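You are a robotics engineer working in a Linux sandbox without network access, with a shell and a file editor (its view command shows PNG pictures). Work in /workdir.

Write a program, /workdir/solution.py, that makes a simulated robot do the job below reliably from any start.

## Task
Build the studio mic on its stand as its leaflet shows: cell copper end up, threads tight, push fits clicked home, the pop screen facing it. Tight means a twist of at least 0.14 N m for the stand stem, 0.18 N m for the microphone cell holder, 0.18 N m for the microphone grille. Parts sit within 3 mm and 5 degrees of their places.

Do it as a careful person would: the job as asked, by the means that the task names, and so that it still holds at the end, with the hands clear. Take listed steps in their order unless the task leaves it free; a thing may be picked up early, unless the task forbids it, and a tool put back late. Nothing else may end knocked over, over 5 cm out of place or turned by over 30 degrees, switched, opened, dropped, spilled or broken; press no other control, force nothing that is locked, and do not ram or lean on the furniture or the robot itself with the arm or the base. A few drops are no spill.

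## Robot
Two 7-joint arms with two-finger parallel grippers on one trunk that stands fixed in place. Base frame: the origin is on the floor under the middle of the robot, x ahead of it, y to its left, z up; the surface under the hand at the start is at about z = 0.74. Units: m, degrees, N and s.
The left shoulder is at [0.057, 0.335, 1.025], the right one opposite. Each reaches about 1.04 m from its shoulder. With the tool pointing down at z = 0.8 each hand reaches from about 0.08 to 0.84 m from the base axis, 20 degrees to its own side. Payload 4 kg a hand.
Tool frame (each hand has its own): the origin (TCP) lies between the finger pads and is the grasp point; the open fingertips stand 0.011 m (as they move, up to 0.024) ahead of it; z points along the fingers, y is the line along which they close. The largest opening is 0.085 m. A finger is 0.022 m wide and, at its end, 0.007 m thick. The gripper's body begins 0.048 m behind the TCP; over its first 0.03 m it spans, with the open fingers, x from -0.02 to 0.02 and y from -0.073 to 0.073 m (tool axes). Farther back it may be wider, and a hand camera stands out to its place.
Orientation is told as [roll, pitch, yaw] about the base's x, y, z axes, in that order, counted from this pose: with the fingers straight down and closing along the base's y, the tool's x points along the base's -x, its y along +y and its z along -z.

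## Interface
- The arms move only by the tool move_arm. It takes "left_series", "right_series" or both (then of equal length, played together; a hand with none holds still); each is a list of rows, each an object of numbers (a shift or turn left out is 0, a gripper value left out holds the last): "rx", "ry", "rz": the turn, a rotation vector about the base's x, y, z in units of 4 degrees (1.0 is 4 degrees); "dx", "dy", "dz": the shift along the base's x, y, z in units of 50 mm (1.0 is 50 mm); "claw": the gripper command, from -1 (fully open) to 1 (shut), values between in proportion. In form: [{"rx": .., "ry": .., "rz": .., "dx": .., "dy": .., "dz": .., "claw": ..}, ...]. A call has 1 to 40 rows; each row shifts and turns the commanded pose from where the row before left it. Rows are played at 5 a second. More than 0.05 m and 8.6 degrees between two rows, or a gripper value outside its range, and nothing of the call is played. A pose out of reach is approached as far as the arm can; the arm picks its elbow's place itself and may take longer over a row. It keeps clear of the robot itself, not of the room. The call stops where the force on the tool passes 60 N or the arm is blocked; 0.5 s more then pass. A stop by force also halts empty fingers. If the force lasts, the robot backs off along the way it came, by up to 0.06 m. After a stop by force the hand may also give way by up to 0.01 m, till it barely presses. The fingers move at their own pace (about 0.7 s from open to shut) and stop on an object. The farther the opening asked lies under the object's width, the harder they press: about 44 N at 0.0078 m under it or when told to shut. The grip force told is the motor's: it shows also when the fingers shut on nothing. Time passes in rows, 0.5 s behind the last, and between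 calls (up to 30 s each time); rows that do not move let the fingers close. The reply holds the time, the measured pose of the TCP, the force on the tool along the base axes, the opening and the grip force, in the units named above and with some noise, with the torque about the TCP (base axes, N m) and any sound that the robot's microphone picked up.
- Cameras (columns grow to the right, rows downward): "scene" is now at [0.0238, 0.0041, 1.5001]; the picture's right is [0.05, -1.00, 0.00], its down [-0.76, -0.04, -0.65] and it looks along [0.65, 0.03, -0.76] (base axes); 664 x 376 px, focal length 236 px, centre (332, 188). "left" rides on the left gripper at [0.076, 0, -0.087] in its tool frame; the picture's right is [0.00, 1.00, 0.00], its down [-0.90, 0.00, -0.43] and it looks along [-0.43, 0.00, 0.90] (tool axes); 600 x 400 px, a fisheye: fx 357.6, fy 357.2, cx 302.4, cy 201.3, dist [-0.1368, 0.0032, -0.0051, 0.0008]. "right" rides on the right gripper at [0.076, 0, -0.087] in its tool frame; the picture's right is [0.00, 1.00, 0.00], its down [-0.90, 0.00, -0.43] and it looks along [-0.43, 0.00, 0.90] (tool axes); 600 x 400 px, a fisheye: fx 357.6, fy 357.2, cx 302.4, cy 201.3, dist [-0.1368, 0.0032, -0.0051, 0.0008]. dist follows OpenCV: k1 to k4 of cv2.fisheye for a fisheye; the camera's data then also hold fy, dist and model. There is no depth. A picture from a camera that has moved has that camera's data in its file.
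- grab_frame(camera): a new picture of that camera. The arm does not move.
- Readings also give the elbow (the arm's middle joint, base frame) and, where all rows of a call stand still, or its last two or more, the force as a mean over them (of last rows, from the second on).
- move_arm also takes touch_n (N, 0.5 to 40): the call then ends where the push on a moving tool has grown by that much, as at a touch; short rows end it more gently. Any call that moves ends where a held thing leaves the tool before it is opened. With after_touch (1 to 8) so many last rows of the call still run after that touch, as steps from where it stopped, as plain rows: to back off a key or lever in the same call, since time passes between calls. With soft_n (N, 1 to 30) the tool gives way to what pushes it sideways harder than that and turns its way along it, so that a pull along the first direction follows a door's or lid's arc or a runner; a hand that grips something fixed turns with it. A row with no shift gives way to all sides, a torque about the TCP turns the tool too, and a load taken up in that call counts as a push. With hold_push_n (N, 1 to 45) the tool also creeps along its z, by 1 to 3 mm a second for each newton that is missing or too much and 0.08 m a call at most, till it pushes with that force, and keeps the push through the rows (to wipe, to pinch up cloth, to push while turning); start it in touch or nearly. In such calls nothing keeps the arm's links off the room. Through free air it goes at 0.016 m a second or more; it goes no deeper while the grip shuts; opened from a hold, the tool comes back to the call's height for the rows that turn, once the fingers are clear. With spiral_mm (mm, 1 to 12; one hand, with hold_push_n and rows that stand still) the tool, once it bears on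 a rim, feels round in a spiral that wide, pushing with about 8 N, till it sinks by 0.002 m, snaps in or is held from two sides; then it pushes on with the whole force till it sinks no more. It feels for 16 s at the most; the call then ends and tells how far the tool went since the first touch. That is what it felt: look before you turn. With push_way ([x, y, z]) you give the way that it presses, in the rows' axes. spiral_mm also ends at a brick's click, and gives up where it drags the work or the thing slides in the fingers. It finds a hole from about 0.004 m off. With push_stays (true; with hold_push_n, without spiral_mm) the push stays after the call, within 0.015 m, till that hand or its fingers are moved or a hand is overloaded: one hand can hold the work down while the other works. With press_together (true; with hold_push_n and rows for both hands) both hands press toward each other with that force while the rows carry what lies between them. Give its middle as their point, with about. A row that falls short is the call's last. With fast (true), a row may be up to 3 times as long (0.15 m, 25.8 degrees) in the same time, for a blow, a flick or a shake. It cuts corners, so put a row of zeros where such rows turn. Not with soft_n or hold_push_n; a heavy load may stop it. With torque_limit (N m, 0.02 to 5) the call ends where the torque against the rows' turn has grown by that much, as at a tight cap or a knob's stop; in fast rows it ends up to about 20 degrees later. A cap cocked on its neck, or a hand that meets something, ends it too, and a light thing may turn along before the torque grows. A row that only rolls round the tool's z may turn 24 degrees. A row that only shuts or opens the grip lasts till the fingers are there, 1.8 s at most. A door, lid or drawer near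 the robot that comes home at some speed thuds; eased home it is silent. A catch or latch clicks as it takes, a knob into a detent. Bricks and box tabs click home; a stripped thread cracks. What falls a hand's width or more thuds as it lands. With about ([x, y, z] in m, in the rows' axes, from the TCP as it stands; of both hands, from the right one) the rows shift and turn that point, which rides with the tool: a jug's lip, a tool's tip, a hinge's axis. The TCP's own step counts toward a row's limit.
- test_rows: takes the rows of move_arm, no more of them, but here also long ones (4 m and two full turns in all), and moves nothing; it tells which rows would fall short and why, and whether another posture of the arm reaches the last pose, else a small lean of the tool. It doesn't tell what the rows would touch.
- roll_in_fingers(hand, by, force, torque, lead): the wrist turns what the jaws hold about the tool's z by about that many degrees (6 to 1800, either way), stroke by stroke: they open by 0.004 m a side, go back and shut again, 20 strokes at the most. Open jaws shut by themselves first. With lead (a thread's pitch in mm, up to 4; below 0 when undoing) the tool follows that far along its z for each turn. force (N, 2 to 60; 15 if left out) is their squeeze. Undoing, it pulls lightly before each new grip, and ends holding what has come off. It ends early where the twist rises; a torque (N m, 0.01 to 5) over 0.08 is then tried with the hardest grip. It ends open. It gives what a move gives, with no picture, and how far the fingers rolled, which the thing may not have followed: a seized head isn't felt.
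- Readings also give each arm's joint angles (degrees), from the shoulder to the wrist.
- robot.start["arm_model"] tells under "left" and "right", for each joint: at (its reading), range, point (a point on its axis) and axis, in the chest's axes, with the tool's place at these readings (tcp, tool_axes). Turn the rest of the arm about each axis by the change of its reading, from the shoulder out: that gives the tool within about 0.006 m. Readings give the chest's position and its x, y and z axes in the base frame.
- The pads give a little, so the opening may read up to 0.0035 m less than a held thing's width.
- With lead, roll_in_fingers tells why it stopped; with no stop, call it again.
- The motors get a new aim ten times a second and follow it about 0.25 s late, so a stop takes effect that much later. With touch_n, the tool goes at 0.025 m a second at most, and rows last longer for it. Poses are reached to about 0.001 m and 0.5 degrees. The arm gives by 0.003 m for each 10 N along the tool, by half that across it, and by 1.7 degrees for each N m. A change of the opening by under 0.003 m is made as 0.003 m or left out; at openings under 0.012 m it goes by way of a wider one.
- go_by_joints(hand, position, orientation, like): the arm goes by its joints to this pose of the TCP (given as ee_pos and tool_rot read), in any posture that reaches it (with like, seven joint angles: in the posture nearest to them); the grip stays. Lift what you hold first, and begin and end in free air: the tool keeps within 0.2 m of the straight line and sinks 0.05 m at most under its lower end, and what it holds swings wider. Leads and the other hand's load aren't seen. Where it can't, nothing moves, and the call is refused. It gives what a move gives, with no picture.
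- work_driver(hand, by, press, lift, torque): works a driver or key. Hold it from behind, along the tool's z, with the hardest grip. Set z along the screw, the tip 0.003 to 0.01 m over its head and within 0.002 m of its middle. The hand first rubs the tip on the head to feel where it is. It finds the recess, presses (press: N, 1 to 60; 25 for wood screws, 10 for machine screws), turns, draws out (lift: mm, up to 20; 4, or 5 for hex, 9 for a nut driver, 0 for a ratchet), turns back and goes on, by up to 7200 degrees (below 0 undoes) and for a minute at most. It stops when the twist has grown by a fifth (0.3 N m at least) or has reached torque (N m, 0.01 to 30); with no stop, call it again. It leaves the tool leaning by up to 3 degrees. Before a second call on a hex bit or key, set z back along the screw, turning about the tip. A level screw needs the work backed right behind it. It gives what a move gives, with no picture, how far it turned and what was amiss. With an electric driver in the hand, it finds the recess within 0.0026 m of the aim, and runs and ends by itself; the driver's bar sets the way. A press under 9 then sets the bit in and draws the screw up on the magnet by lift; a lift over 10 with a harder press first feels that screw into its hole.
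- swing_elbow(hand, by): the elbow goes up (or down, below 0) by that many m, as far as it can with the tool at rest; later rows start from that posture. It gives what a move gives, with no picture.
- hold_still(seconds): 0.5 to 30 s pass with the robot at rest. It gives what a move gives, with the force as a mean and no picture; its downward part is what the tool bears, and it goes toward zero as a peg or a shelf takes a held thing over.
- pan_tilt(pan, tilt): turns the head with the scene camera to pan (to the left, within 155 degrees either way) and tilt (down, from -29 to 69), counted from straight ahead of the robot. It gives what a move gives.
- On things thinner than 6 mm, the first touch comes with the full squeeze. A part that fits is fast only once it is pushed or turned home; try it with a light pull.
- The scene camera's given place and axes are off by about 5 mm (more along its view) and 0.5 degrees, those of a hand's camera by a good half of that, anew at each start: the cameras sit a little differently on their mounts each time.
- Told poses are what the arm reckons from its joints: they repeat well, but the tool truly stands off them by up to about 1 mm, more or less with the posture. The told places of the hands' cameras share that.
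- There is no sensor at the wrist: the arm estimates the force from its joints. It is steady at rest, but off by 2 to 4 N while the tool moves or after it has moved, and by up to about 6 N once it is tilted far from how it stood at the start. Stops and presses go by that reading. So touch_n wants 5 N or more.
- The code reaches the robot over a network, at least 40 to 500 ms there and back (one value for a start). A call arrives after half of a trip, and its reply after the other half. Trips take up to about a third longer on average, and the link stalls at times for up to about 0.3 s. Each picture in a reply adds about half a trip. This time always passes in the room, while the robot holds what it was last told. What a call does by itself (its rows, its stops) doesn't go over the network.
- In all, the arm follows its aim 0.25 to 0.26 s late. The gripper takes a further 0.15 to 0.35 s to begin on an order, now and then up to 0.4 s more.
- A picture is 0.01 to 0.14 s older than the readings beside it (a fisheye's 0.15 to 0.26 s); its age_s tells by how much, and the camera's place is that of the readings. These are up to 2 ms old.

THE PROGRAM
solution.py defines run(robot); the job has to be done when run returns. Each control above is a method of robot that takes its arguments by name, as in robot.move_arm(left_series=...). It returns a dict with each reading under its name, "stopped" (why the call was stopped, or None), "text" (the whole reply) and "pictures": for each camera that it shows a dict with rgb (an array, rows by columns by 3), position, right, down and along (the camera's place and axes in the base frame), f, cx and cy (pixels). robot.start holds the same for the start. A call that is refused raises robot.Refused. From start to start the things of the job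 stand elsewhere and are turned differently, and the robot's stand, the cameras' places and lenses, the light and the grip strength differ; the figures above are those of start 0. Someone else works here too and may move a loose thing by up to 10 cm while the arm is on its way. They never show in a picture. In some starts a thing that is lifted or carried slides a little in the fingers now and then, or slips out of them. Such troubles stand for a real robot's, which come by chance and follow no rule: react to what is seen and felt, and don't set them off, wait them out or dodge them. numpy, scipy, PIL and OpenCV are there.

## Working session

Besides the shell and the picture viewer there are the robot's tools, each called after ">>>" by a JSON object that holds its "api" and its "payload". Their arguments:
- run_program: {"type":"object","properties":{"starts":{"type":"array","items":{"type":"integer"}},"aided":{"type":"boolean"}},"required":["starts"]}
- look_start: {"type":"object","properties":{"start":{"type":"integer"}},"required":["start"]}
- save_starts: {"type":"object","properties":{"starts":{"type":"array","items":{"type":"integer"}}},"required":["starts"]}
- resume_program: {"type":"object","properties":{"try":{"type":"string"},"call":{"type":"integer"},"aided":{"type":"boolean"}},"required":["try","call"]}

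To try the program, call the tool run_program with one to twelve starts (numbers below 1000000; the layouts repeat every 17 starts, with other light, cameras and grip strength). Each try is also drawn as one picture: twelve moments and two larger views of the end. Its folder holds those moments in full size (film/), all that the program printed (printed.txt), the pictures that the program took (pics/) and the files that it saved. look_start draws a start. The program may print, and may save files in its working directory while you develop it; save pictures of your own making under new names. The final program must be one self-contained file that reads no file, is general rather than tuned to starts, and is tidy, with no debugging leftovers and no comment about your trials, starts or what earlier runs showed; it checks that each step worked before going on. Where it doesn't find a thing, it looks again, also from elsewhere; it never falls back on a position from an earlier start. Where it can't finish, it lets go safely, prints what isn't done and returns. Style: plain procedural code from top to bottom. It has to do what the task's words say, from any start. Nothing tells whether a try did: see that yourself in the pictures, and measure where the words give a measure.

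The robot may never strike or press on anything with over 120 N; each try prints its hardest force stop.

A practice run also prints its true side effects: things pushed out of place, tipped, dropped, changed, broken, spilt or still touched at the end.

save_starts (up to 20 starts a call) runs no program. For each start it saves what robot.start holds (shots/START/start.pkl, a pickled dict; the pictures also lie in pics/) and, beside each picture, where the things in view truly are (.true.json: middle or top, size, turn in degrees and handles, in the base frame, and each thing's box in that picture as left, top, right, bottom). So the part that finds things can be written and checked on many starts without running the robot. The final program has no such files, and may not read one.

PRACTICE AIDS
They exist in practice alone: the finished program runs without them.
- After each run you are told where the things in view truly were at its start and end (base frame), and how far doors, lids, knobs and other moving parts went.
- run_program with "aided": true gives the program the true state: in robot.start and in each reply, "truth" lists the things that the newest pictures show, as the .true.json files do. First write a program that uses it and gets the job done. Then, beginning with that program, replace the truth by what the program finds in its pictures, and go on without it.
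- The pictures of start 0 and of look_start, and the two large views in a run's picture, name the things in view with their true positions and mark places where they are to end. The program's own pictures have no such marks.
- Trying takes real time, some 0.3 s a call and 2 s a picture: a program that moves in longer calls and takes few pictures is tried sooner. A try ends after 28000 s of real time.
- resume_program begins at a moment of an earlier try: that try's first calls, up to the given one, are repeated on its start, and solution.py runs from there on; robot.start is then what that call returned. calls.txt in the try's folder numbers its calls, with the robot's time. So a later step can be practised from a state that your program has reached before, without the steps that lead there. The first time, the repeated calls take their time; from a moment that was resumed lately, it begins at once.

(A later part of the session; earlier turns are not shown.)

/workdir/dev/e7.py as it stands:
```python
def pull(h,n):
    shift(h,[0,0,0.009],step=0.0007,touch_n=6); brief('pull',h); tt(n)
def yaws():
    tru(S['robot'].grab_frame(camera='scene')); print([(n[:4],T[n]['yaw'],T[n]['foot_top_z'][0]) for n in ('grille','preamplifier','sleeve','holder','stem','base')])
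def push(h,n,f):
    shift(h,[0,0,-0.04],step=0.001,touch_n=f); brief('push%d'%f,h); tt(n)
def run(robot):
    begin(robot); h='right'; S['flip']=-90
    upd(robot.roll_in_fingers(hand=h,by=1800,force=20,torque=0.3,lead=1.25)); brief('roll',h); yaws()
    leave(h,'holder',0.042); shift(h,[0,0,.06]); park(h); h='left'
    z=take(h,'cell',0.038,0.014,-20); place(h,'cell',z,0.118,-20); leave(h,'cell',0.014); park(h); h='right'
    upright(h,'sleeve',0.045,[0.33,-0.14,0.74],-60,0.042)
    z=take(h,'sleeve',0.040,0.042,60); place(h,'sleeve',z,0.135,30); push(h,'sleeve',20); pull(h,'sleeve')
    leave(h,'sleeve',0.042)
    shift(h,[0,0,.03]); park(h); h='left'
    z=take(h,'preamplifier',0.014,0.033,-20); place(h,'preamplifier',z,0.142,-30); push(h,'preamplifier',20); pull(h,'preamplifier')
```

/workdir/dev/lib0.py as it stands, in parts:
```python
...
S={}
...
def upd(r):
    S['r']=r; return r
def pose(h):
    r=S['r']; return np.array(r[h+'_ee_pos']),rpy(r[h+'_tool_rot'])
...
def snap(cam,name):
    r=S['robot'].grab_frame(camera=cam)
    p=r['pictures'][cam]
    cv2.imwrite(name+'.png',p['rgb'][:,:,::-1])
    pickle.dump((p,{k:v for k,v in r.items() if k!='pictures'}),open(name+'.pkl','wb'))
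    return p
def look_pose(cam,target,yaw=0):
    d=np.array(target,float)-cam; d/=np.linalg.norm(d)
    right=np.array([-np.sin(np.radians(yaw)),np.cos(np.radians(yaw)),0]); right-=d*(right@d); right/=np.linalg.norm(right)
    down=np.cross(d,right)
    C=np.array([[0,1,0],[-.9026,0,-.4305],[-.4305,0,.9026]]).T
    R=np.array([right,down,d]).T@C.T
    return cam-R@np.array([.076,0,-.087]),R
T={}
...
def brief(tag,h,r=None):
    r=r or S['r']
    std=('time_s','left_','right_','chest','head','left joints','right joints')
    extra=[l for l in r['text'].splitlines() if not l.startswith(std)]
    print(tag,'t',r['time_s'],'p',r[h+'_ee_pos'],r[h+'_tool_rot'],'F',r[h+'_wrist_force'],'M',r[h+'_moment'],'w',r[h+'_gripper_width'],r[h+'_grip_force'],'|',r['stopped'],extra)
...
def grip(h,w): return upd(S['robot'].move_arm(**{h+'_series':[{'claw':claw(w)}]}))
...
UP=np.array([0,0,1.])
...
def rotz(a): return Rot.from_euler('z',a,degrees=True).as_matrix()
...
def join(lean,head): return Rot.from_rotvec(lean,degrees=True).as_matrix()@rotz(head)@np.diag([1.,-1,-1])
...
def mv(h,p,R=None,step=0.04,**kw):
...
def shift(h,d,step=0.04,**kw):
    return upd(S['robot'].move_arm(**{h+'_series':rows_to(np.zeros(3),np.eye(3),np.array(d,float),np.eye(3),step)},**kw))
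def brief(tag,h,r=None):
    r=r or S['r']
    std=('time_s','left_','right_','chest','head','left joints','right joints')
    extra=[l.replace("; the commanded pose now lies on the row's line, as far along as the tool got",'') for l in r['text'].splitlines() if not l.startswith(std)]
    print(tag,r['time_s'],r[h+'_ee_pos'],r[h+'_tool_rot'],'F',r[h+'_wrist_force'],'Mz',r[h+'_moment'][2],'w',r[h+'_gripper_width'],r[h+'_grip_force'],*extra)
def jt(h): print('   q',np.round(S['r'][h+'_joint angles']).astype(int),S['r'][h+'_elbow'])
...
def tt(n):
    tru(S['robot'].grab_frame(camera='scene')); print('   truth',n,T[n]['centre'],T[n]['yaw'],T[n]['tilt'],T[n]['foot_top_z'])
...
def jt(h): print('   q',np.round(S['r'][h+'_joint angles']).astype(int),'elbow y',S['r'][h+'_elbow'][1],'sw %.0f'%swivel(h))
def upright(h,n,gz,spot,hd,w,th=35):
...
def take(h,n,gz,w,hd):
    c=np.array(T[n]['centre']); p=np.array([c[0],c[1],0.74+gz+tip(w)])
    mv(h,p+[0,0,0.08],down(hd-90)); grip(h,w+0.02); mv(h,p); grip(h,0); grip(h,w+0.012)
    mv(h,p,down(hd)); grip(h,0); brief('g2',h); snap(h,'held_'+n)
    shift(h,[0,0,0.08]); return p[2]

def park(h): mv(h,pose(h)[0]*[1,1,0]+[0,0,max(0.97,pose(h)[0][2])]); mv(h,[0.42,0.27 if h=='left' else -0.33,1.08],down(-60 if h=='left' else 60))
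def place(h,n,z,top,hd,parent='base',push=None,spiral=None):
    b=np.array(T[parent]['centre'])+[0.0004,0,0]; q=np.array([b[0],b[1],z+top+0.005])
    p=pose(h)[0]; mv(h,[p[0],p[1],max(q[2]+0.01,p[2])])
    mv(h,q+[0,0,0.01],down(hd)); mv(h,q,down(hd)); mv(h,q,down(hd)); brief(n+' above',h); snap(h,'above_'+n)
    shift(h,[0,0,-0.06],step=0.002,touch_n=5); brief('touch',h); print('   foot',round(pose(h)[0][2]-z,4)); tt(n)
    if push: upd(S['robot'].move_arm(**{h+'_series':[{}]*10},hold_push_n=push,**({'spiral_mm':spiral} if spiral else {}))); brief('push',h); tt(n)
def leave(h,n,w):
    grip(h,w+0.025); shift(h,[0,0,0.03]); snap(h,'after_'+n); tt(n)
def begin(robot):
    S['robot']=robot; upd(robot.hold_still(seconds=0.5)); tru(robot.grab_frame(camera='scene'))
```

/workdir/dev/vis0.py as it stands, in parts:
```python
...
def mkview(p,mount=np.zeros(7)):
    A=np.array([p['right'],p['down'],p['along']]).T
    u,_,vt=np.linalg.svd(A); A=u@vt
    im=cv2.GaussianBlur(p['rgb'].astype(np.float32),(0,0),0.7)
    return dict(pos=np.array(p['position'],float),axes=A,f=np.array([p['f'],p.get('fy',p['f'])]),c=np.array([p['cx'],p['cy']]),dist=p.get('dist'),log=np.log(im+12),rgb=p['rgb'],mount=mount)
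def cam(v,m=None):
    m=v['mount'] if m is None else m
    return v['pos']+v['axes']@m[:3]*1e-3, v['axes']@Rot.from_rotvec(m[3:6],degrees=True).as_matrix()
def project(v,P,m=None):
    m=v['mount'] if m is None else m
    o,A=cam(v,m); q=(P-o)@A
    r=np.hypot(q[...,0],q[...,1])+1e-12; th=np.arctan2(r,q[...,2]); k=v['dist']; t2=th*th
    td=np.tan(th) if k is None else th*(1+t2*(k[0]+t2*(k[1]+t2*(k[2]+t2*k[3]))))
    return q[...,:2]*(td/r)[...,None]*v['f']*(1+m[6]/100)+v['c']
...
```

>>> {"api": "resume_program", "payload": {"try": "012_start9", "call": 121, "aided": true}}

```text
start 9: the program ran to its end; ended at 625 s after 99 calls; force stops 0; side effects: mc preamp is still touched; picture: runs/015_start9/film.png
truly, at the start (base frame, m): microphone stand base middle [0.633, -0.026, 0.755], turned -1.0 degrees; brass spacer middle [0.46, 0.22, 0.744], turned 22.0 degrees; orange rubber damper middle [0.498, -0.276, 0.744], turned -159.0 degrees; copper-topped cell middle [0.491, 0.274, 0.765], turned 49.0 degrees; red trim ring middle [0.399, 0.209, 0.744], turned 169.0 degrees; yellow foam liner middle [0.46, -0.105, 0.754], turned -75.0 degrees; stand stem middle [0.487, 0.151, 0.753], turned 92.0 degrees; microphone cell holder middle [0.513, 0.028, 0.761], turned 121.0 degrees; blue microphone sleeve middle [0.411, 0.004, 0.761], turned -97.0 degrees; microphone preamplifier middle [0.592, 0.194, 0.759], turned -7.0 degrees; microphone capsule middle [0.661, -0.262, 0.751], turned -111.0 degrees; microphone grille middle [0.681, -0.132, 0.763], turned -80.0 degrees; pop screen middle [0.707, 0.227, 0.855], turned -94.0 degrees
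truly, at the end (base frame, m): microphone stand base middle [0.632, -0.026, 0.755], turned -2.0 degrees; brass spacer middle [0.632, -0.026, 0.784], turned 15.0 degrees; orange rubber damper middle [0.633, -0.026, 0.792], turned -177.0 degrees; copper-topped cell middle [0.632, -0.026, 0.846], turned 50.0 degrees; red trim ring middle [0.399, 0.209, 0.744], turned 169.0 degrees; yellow foam liner middle [0.46, -0.105, 0.754], turned -75.0 degrees; stand stem middle [0.632, -0.026, 0.782], turned -119.0 degrees; microphone cell holder middle [0.632, -0.026, 0.826], turned 74.0 degrees; blue microphone sleeve middle [0.632, -0.026, 0.847], turned 87.0 degrees; microphone preamplifier middle [0.633, -0.026, 0.903], turned -16.0 degrees; microphone capsule middle [0.661, -0.262, 0.751], turned -111.0 degrees; microphone grille middle [0.681, -0.132, 0.763], turned -80.0 degrees; pop screen middle [0.707, 0.227, 0.855], turned -94.0 degrees; microphone leaflet middle [0.856, 0.008, 0.873], turned -89.0 degrees; brass thumb nut middle [0.595, -0.463, 0.895], turned -90.0 degrees; peg board middle [0.705, 0.202, 0.754], turned -94.0 degrees
 -0.4, 159.7] F [0.8, 1.3, 0.0] Mz -0.01 w 0.0141 36.6 stopped in row 24 (left hand): the force on the tool changed by as much as was asked
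   foot 0.0808
   truth cell [0.633, -0.025, 0.846] 49.0 1 [0.821, 0.872]
   truth cell [0.632, -0.026, 0.846] 50.0 0 [0.821, 0.871]
grip 518.8 [0.3905, 0.0062, 0.7728] [0.1, -34.9, -7.0] F [-1.2, -1.7, 2.3] Mz 0.22 w 0.0422 36.4
   q [  86   43   21  108   30   71 -146] elbow y -0.0441 sw 13
put 539.5 [0.3236, -0.1306, 0.7926] [-0.1, 55.0, 120.1] F [-0.9, -1.6, 2.2] Mz 0.38 w 0.0422 37.4 stopped in row 7 (right hand): the force on the tool changed by as much as was asked
   truth sleeve [0.33, -0.141, 0.773] 120.0 0 [0.74, 0.806]
g2 557.8 [0.3302, -0.1398, 0.8024] [0.1, -0.3, -119.8] F [-0.8, -0.5, 1.0] Mz 0.03 w 0.0414 36.4
sleeve above 565.6 [0.6328, -0.0267, 0.9425] [0.2, 0.0, -149.7] F [1.3, -0.5, 1.0] Mz 0.11 w 0.041 35.1
touch 572.9 [0.6325, -0.0254, 0.8822] [0.0, 0.1, -149.7] F [-0.3, 1.3, 0.2] Mz 0.18 w 0.041 35.7
   foot 0.0799
   truth sleeve [0.632, -0.026, 0.849] 87.0 1 [0.816, 0.883]
push20 577.9 [0.6331, -0.025, 0.8802] [-0.1, 0.2, -149.8] F [-1.7, 3.0, 1.6] Mz 0.07 w 0.041 35.4 heard: snap stopped in row 18 (right hand): the force on the tool changed by as much as was asked
   truth sleeve [0.632, -0.026, 0.847] 87.0 0 [0.814, 0.88]
pull 580.8 [0.633, -0.0251, 0.8802] [-0.1, 0.3, -149.8] F [-0.4, 3.4, 1.3] Mz 0.06 w 0.041 35.5 stopped in row 7 (right hand): the force on the tool changed by as much as was asked
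   truth sleeve [0.632, -0.026, 0.847] 87.0 0 [0.814, 0.88]
   truth sleeve [0.632, -0.026, 0.847] 87.0 0 [0.814, 0.88]
g2 604.6 [0.5916, 0.1938, 0.7774] [-0.1, 0.0, 159.8] F [0.0, 0.8, -0.7] Mz -0.11 w 0.0327 36.4
preamplifier above 611.8 [0.6323, -0.0262, 0.9237] [0.2, -0.3, 150.2] F [-0.9, -0.1, 0.1] Mz -0.11 w 0.0327 36.3
touch 615.0 [0.6323, -0.0262, 0.9133] [0.2, -0.1, 150.1] F [0.2, 0.7, 0.4] Mz -0.02 w 0.0327 37.0 stopped in row 9 (left hand): the force on the tool changed by as much as was asked
   foot 0.1362
   truth preamplifier [0.633, -0.026, 0.895] -16.0 0 [0.876, 0.914]
push20 619.8 [0.6326, -0.0261, 0.9133] [0.2, -0.1, 150.1] F [-1.0, 1.0, 1.7] Mz -0.03 w 0.0327 36.7 stopped in row 17 (left hand): the force on the tool changed by as much as was asked
   truth preamplifier [0.633, -0.026, 0.895] -16.0 1 [0.876, 0.914]
pull 623.9 [0.6324, -0.0264, 0.9226] [0.2, -0.1, 150.1] F [0.7, 0.4, -0.9] Mz -0.21 w 0.0327 37.1
   truth preamplifier [0.633, -0.026, 0.903] -16.0 1 [0.884, 0.922]
```

```bash
cd /workdir; d=$(ls -d runs/* | tail -1); head -c -1950 $d/printed.txt
```

```text
roll 463.8 [0.6313, -0.0259, 0.8217] [-0.1, 1.3, -166.6] F [-0.5, -1.3, 0.6] Mz -0.06 w 0.0619 0.0 fingers rolled: 551.0 strokes: 6 stopped: the twist at the wrist rose to the torque asked for
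[('gril', -80.0, 0.74), ('prea', -7.0, 0.74), ('slee', -97.0, 0.74), ('hold', 74.0, 0.796), ('stem', -119.0, 0.758), ('base', -2.0, 0.74)]
   truth holder [0.632, -0.026, 0.826] 74.0 0 [0.796, 0.856]
g2 487.0 [0.4911, 0.2747, 0.8014] [0.3, 0.1, 159.8] F [0.3, 0.6, -0.4] Mz -0.02 w 0.0141 36.5
cell above 494.7 [0.6324, -0.0255, 0.9243] [0.0, -0.4, 159.8] F [0.7, -0.3, -1.0] Mz -0.07 w 0.0141 37.3
touch 500.7 [0.6326, -0.0257, 0.8823] [0.0, -0.4, 159.7] F [0.8, 1.3, 0.0] Mz -0.01 w 0.0141 36.6 stopped in row 24 (left hand): the force on the tool changed by as much as was asked
   foot 0.0808
   truth cell [0.633, -0.025, 0.846] 49.0 1 [0.821, 0.872]
   truth cell [0.632, -0.026, 0.846] 50.0 0 [0.821, 0.871]
grip 518.8 [0.3905, 0.0062, 0.7728] [0.1, -34.9, -7.0] F [-1.2, -1.7, 2.3] Mz 0.22 w 0.0422 36.4
   q [  86   43   21  108   30   71 -146] elbow y -0.0441 sw 13
put 539.5 [0.3236, -0.1306, 0.7926] [-0.1, 55.0, 120.1] F [-0.9, -1.6, 2.2] Mz 0.38 w 0.0422 37.4 stopped in row 7 (
```

```bash
cd /workdir; tail -2 runs/015_start9/calls.txt; python3 - <<'E'
s=open('dev/e7.py').read()
open('dev/lib0.py','a').write(s[:s.index('def run')])
E
cat > dev/e8.py <<'E'
def run(robot):
    begin(robot); h='left'
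    push(h,'preamplifier',26); push(h,'preamplifier',32); pull(h,'preamplifier')
    leave(h,'preamplifier',0.033); shift(h,[0,0,.03]); park(h); h='right'
    z=take(h,'capsule',0.004,0.025,40); place(h,'capsule',z,0.174,30); push(h,'capsule',15); push(h,'capsule',25); pull(h,'capsule')
E
cat dev/lib0.py dev/e8.py dev/log.py > solution.py
```

```text
219 623.9 s move_arm
220 624.3 s grab_frame
```

>>> {"api": "resume_program", "payload": {"try": "015_start9", "call": 219, "aided": true}}

```text
start 9: the program ran to its end; ended at 693 s after 37 calls; force stops 0; side effects: mc capsule is still touched; picture: runs/016_start9/film.png
truly, at the start (base frame, m): microphone stand base middle [0.633, -0.026, 0.755], turned -1.0 degrees; brass spacer middle [0.46, 0.22, 0.744], turned 22.0 degrees; orange rubber damper middle [0.498, -0.276, 0.744], turned -159.0 degrees; copper-topped cell middle [0.491, 0.274, 0.765], turned 49.0 degrees; red trim ring middle [0.399, 0.209, 0.744], turned 169.0 degrees; yellow foam liner middle [0.46, -0.105, 0.754], turned -75.0 degrees; stand stem middle [0.487, 0.151, 0.753], turned 92.0 degrees; microphone cell holder middle [0.513, 0.028, 0.761], turned 121.0 degrees; blue microphone sleeve middle [0.411, 0.004, 0.761], turned -97.0 degrees; microphone preamplifier middle [0.592, 0.194, 0.759], turned -7.0 degrees; microphone capsule middle [0.661, -0.262, 0.751], turned -111.0 degrees; microphone grille middle [0.681, -0.132, 0.763], turned -80.0 degrees; pop screen middle [0.707, 0.227, 0.855], turned -94.0 degrees
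truly, at the end (base frame, m): microphone stand base middle [0.632, -0.026, 0.755], turned -2.0 degrees; red trim ring middle [0.399, 0.209, 0.744], turned 169.0 degrees; yellow foam liner middle [0.46, -0.105, 0.754], turned -75.0 degrees; microphone cell holder middle [0.632, -0.026, 0.826], turned 73.0 degrees; blue microphone sleeve middle [0.632, -0.026, 0.847], turned 90.0 degrees; microphone preamplifier middle [0.632, -0.026, 0.895], turned -25.0 degrees; microphone capsule middle [0.632, -0.027, 0.926], turned -124.0 degrees; microphone grille middle [0.681, -0.132, 0.763], turned -80.0 degrees; pop screen middle [0.707, 0.227, 0.855], turned -94.0 degrees; microphone leaflet middle [0.856, 0.008, 0.873], turned -89.0 degrees; peg board middle [0.705, 0.202, 0.754], turned -94.0 degrees; orange tray middle [0.677, -0.35, 0.754], turned -90.0 degrees; brass thumb nut middle [0.595, -0.463, 0.895], turned -90.0 degrees
push26 631.9 [0.6325, -0.026, 0.9132] [0.5, 0.3, 149.9] F [-1.8, 2.5, 1.2] Mz -0.01 w 0.0327 36.7 stopped in row 30 (left hand): the force on the tool changed by as much as was asked
   truth preamplifier [0.633, -0.026, 0.895] -17.0 1 [0.875, 0.914]
push32 638.8 [0.6326, -0.0264, 0.9114] [0.2, 0.5, 149.9] F [-0.9, 1.3, 1.5] Mz -0.11 w 0.0327 36.4 stopped in row 28 (left hand): the force on the tool changed by as much as was asked
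   truth preamplifier [0.633, -0.026, 0.895] -18.0 1 [0.876, 0.914]
pull 642.7 [0.6326, -0.0255, 0.9194] [0.4, 0.1, 149.9] F [0.2, -0.1, -2.7] Mz -0.1 w 0.0327 36.8
   truth preamplifier [0.633, -0.025, 0.903] -18.0 2 [0.883, 0.922]
   truth preamplifier [0.633, -0.026, 0.895] -24.0 0 [0.876, 0.914]
g2 666.7 [0.6612, -0.2616, 0.7682] [0.0, 0.1, -139.8] F [0.7, 0.4, 0.2] Mz 0.04 w 0.0247 36.4
capsule above 674.0 [0.6317, -0.0259, 0.9466] [0.1, 0.1, -150.1] F [-0.1, -0.7, -0.2] Mz -0.04 w 0.0247 36.6
touch 676.9 [0.6325, -0.0262, 0.9351] [-0.3, 0.0, -150.0] F [0.5, 0.9, 1.9] Mz -0.02 w 0.0247 36.6 stopped in row 8 (right hand): the force on the tool changed by as much as was asked
   foot 0.1676
   truth capsule [0.632, -0.027, 0.918] -122.0 0 [0.907, 0.929]
push15 681.0 [0.6332, -0.0253, 0.9354] [-0.3, 0.6, -150.1] F [-0.4, -0.2, 2.8] Mz -0.08 w 0.0247 36.7 stopped in row 14 (right hand): the force on the tool changed by as much as was asked
   truth capsule [0.633, -0.026, 0.918] -122.0 0 [0.907, 0.929]
push25 688.3 [0.6332, -0.0247, 0.929] [0.0, 0.4, -150.2] F [-1.0, -0.8, 2.2] Mz -0.09 w 0.0247 36.7 stopped in row 29 (right hand): the force on the tool changed by as much as was asked
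   truth capsule [0.633, -0.026, 0.918] -124.0 1 [0.907, 0.929]
pull 692.2 [0.6324, -0.0258, 0.9369] [-0.4, 0.0, -150.2] F [-0.4, 1.3, -0.1] Mz 0.0 w 0.0247 36.4
   truth capsule [0.632, -0.027, 0.926] -124.0 2 [0.915, 0.938]
```

```bash
cd /workdir; tail -2 runs/016_start9/calls.txt; cat > dev/e8.py <<'E'
def run(robot):
    begin(robot); h='right'
    push(h,'capsule',6); leave(h,'capsule',0.025); grip(h,0.01)
    t=np.array([0.632,-0.026,0.895]); p0,R0_=pose(h)
    p,R=look_pose(t+[0.0,-0.14,0.03],t,90); mv(h,p0+[0,-.07,0.01]); mv(h,p,R); robot.hold_still(seconds=.5); snap(h,'side'); jt(h)
    mv(h,p0+[0,-.07,0.01],R0_); mv(h,p0,R0_)
    push(h,'capsule',6)
    for f in (15,25,32,38,45):
        upd(robot.move_arm(right_series=[{}]*10,hold_push_n=f,soft_n=2)); brief('press%d'%f,h); tt('capsule'); print(T['preamplifier']['foot_top_z'])
E
cat dev/lib0.py dev/e8.py dev/log.py > solution.py
```

```text
255 692.2 s move_arm
256 692.5 s grab_frame
```

>>> {"api": "resume_program", "payload": {"try": "016_start9", "call": 255, "aided": true}}

```text
start 9: the program ran to its end; ended at 738 s after 27 calls; force stops 0; side effects: mc capsule is still touched; picture: runs/017_start9/film.png
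truly, at the start (base frame, m): microphone stand base middle [0.633, -0.026, 0.755], turned -1.0 degrees; brass spacer middle [0.46, 0.22, 0.744], turned 22.0 degrees; orange rubber damper middle [0.498, -0.276, 0.744], turned -159.0 degrees; copper-topped cell middle [0.491, 0.274, 0.765], turned 49.0 degrees; red trim ring middle [0.399, 0.209, 0.744], turned 169.0 degrees; yellow foam liner middle [0.46, -0.105, 0.754], turned -75.0 degrees; stand stem middle [0.487, 0.151, 0.753], turned 92.0 degrees; microphone cell holder middle [0.513, 0.028, 0.761], turned 121.0 degrees; blue microphone sleeve middle [0.411, 0.004, 0.761], turned -97.0 degrees; microphone preamplifier middle [0.592, 0.194, 0.759], turned -7.0 degrees; microphone capsule middle [0.661, -0.262, 0.751], turned -111.0 degrees; microphone grille middle [0.681, -0.132, 0.763], turned -80.0 degrees; pop screen middle [0.707, 0.227, 0.855], turned -94.0 degrees
truly, at the end (base frame, m): microphone stand base middle [0.632, -0.026, 0.755], turned -2.0 degrees; red trim ring middle [0.399, 0.209, 0.744], turned 169.0 degrees; yellow foam liner middle [0.46, -0.105, 0.754], turned -75.0 degrees; microphone cell holder middle [0.632, -0.026, 0.826], turned 73.0 degrees; blue microphone sleeve middle [0.632, -0.026, 0.847], turned 90.0 degrees; microphone preamplifier middle [0.632, -0.026, 0.893], turned -24.0 degrees; microphone capsule middle [0.632, -0.026, 0.916], turned -136.0 degrees; microphone grille middle [0.681, -0.132, 0.763], turned -80.0 degrees; pop screen middle [0.707, 0.227, 0.855], turned -94.0 degrees; microphone leaflet middle [0.856, 0.008, 0.873], turned -89.0 degrees; peg board middle [0.705, 0.202, 0.754], turned -94.0 degrees; orange tray middle [0.677, -0.35, 0.754],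 turned -90.0 degrees; brass thumb nut middle [0.595, -0.463, 0.895], turned -90.0 degrees
push6 697.2 [0.6327, -0.0251, 0.9291] [-0.3, 0.0, -150.2] F [-2.3, 0.5, 2.0] Mz -0.04 w 0.0247 36.7 stopped in row 12 (right hand): the force on the tool changed by as much as was asked
   truth capsule [0.632, -0.026, 0.918] -124.0 1 [0.907, 0.93]
   truth capsule [0.632, -0.026, 0.918] -125.0 0 [0.907, 0.929]
   q [-11  52 -27  75 -38  57 -73] elbow y -0.3991 sw -23
push6 721.1 [0.6327, -0.0264, 0.9526] [-0.3, 0.1, -150.1] F [-0.6, -1.7, 1.5] Mz 0.11 w 0.0095 0.5 stopped in row 13 (right hand): the force on the tool changed by as much as was asked
   truth capsule [0.633, -0.026, 0.918] -137.0 0 [0.907, 0.929]
press15 724.5 [0.6326, -0.0255, 0.9521] [-0.2, 0.7, -150.2] F [-1.1, -1.6, 14.3] Mz 0.08 w 0.0095 0.3
   truth capsule [0.633, -0.025, 0.918] -137.0 1 [0.907, 0.929]
[0.876, 0.914]
press25 727.9 [0.6328, -0.025, 0.9517] [0.5, 0.5, -150.4] F [-3.3, -0.6, 26.0] Mz -0.11 w 0.0095 0.0
   truth capsule [0.633, -0.025, 0.918] -137.0 1 [0.906, 0.929]
[0.875, 0.914]
press32 731.1 [0.6331, -0.0252, 0.9499] [-0.4, -0.9, -149.5] F [-1.9, 0.0, 32.1] Mz -0.1 w 0.0095 0.0 heard: snap, snap
   truth capsule [0.633, -0.026, 0.916] -136.0 0 [0.905, 0.927]
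[0.874, 0.913]
press38 734.4 [0.6324, -0.0255, 0.9499] [0.0, -0.3, -149.5] F [0.5, 0.7, 38.8] Mz -0.03 w 0.0095 0.2
   truth capsule [0.632, -0.026, 0.916] -136.0 0 [0.905, 0.927]
[0.874, 0.912]
press45 737.8 [0.6325, -0.0252, 0.9498] [0.0, -0.2, -149.6] F [-0.4, -0.4, 45.6] Mz 0.0 w 0.0099 0.9
   truth capsule [0.632, -0.026, 0.916] -136.0 0 [0.904, 0.927]
[0.874, 0.912]
```

```bash
cd /workdir; python3 -c "
import cv2,numpy as np
L=[cv2.resize(cv2.imread(f'runs/{d}_start9/side.png')[::-1,::-1][70:300,200:400],None,fx=3,fy=3,interpolation=cv2.INTER_CUBIC) for d in ('013','017')]
cv2.imwrite('v/a.png',np.hstack(L))"
```

```text
(no output)
```

View /workdir/v/a.png

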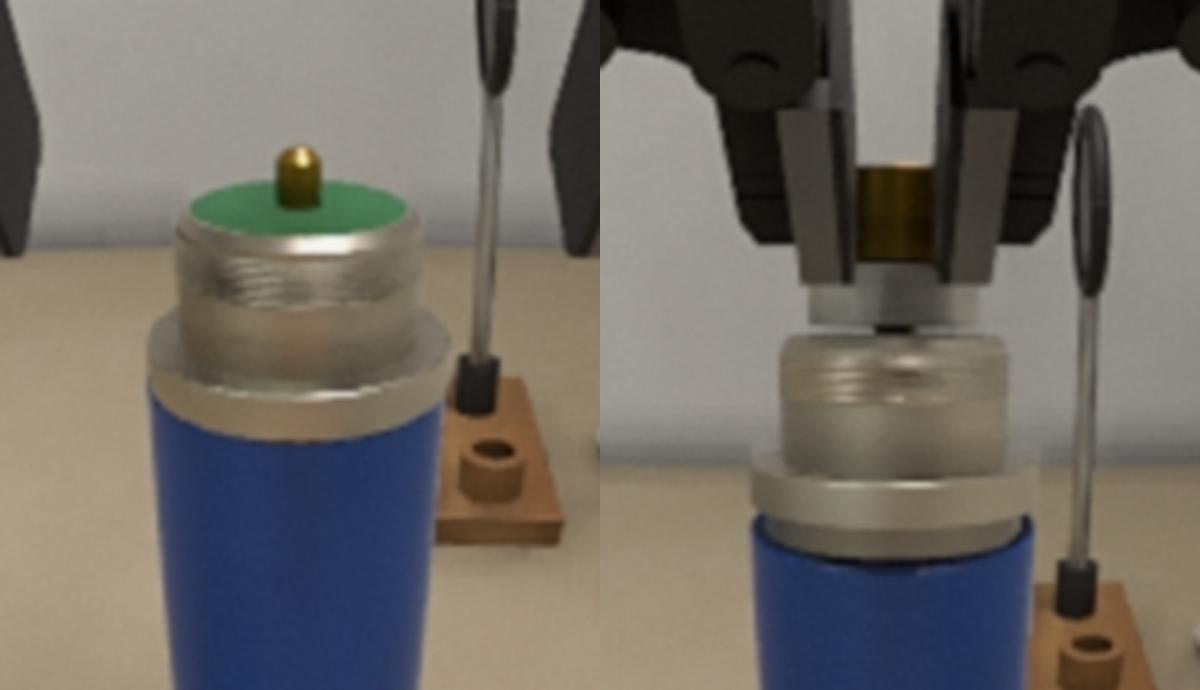

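```bash
cd /workdir; python3 -c "
import cv2,numpy as np,sys,pickle
sys.path.insert(0,'dev')
from vis0 import *
L=[]
for f,c,z0 in (('013_start9/side',[.6323,-.026],.866),('017_start9/side',[.6323,-.026],.866),('004_start9/preamplifier_1',[.5915,.194],.730)):
    p,r=pickle.load(open(f'runs/{f}.pkl','rb')); v=mkview(p,np.array([0.28,2.01,-4.71,0.58,-0.01,0.06,-0.72]))
    o=cam(v)[0]; a0=np.arctan2(o[1]-c[1],o[0]-c[0])
    a,b=np.meshgrid(np.linspace(-1.5,1.5,500)+a0,z0+np.arange(50,0,-.1)*1e-3)
    P=np.stack([c[0]+.021*np.cos(a),c[1]+.021*np.sin(a),b],-1)
    uv=project(v,P).astype(np.float32); im=cv2.remap(p['rgb'][:,:,::-1].copy(),uv[...,0],uv[...,1],cv2.INTER_CUBIC)
    for z in range(0,50,2): cv2.line(im,(240,500-z*10),(250+(z%10==0)*15,500-z*10),(0,0,255),1)
    for z in range(10,50,10): cv2.putText(im,'%.3f'%(z0+z/1e3),(270,505-z*10),0,.5,(0,0,255))
    L.append(im)
cv2.imwrite('v/a.png',np.hstack(L))
"
```

```text
(no output)
```

View /workdir/v/a.png

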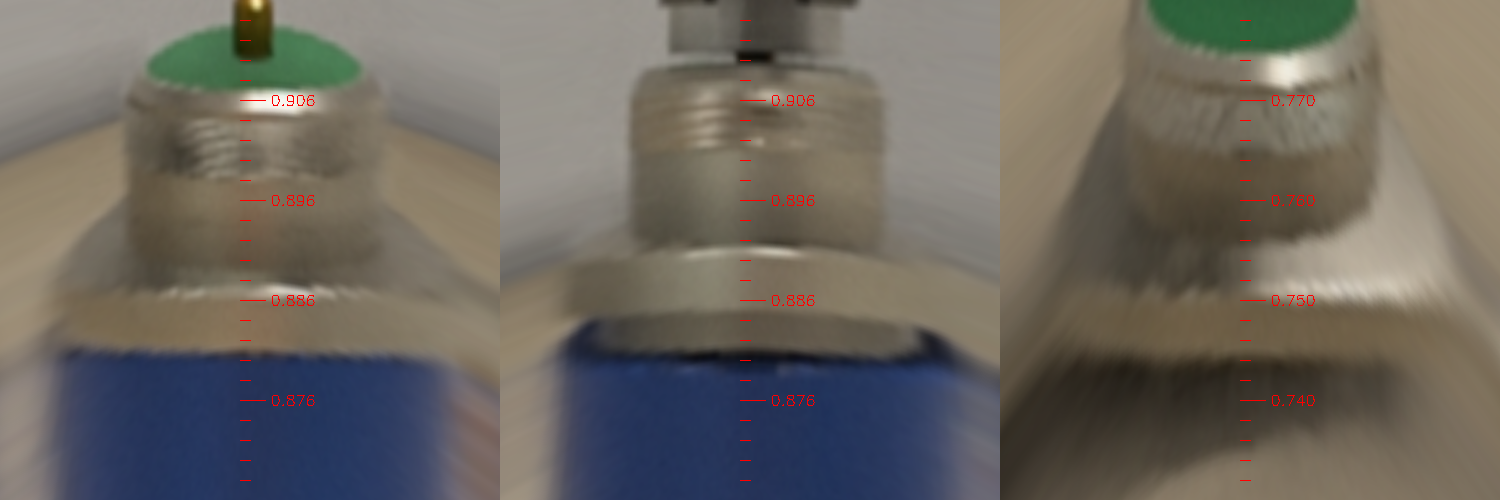

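```bash
cd /workdir; awk '$2>502 && $2<516' runs/015_start9/calls.txt; cat > dev/e8.py <<'E'
def run(robot):
    begin(robot); h='right'; S['flip']=90
    c=np.array(T['sleeve']['centre'])
    for k,yw in enumerate((-7,173)):
        a=rotz(yw)[:,0]; R=join(np.cross(UP,a)*35,yw); mv(h,c+[0,0,.13],R); mv(h,c+a*.03+[0,0,.05],R); robot.hold_still(seconds=.5); snap(h,'end%d'%k); shift(h,[0,0,.08])
    upright(h,'sleeve',0.045,[0.33,-0.14,0.74],-60,0.042)
    z=take(h,'sleeve',0.040,0.042,60); place(h,'sleeve',z,0.135,30); push(h,'sleeve',20)
    leave(h,'sleeve',0.042)
    shift(h,[0,0,.03]); park(h); h='left'
    z=take(h,'preamplifier',0.014,0.033,-20); place(h,'preamplifier',z,0.142,-30)
    for f in (15,25,32,38,45):
        upd(robot.move_arm(left_series=[{}]*10,hold_push_n=f,soft_n=2)); brief('press%d'%f,h)
    tt('preamplifier')
    upd(robot.hold_still(seconds=1)); brief('still',h)
    shift(h,[0,0,0.002]); brief('up2',h)
    shift(h,[0,0,0.002]); brief('up2',h)
E
cat dev/lib0.py dev/e8.py dev/log.py > solution.py
```

```text
149 503.0 s move_arm
150 504.1 s move_arm
151 504.5 s grab_frame
152 505.0 s grab_frame
153 506.4 s move_arm
154 509.5 s move_arm
155 514.0 s move_arm
156 515.0 s move_arm
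```

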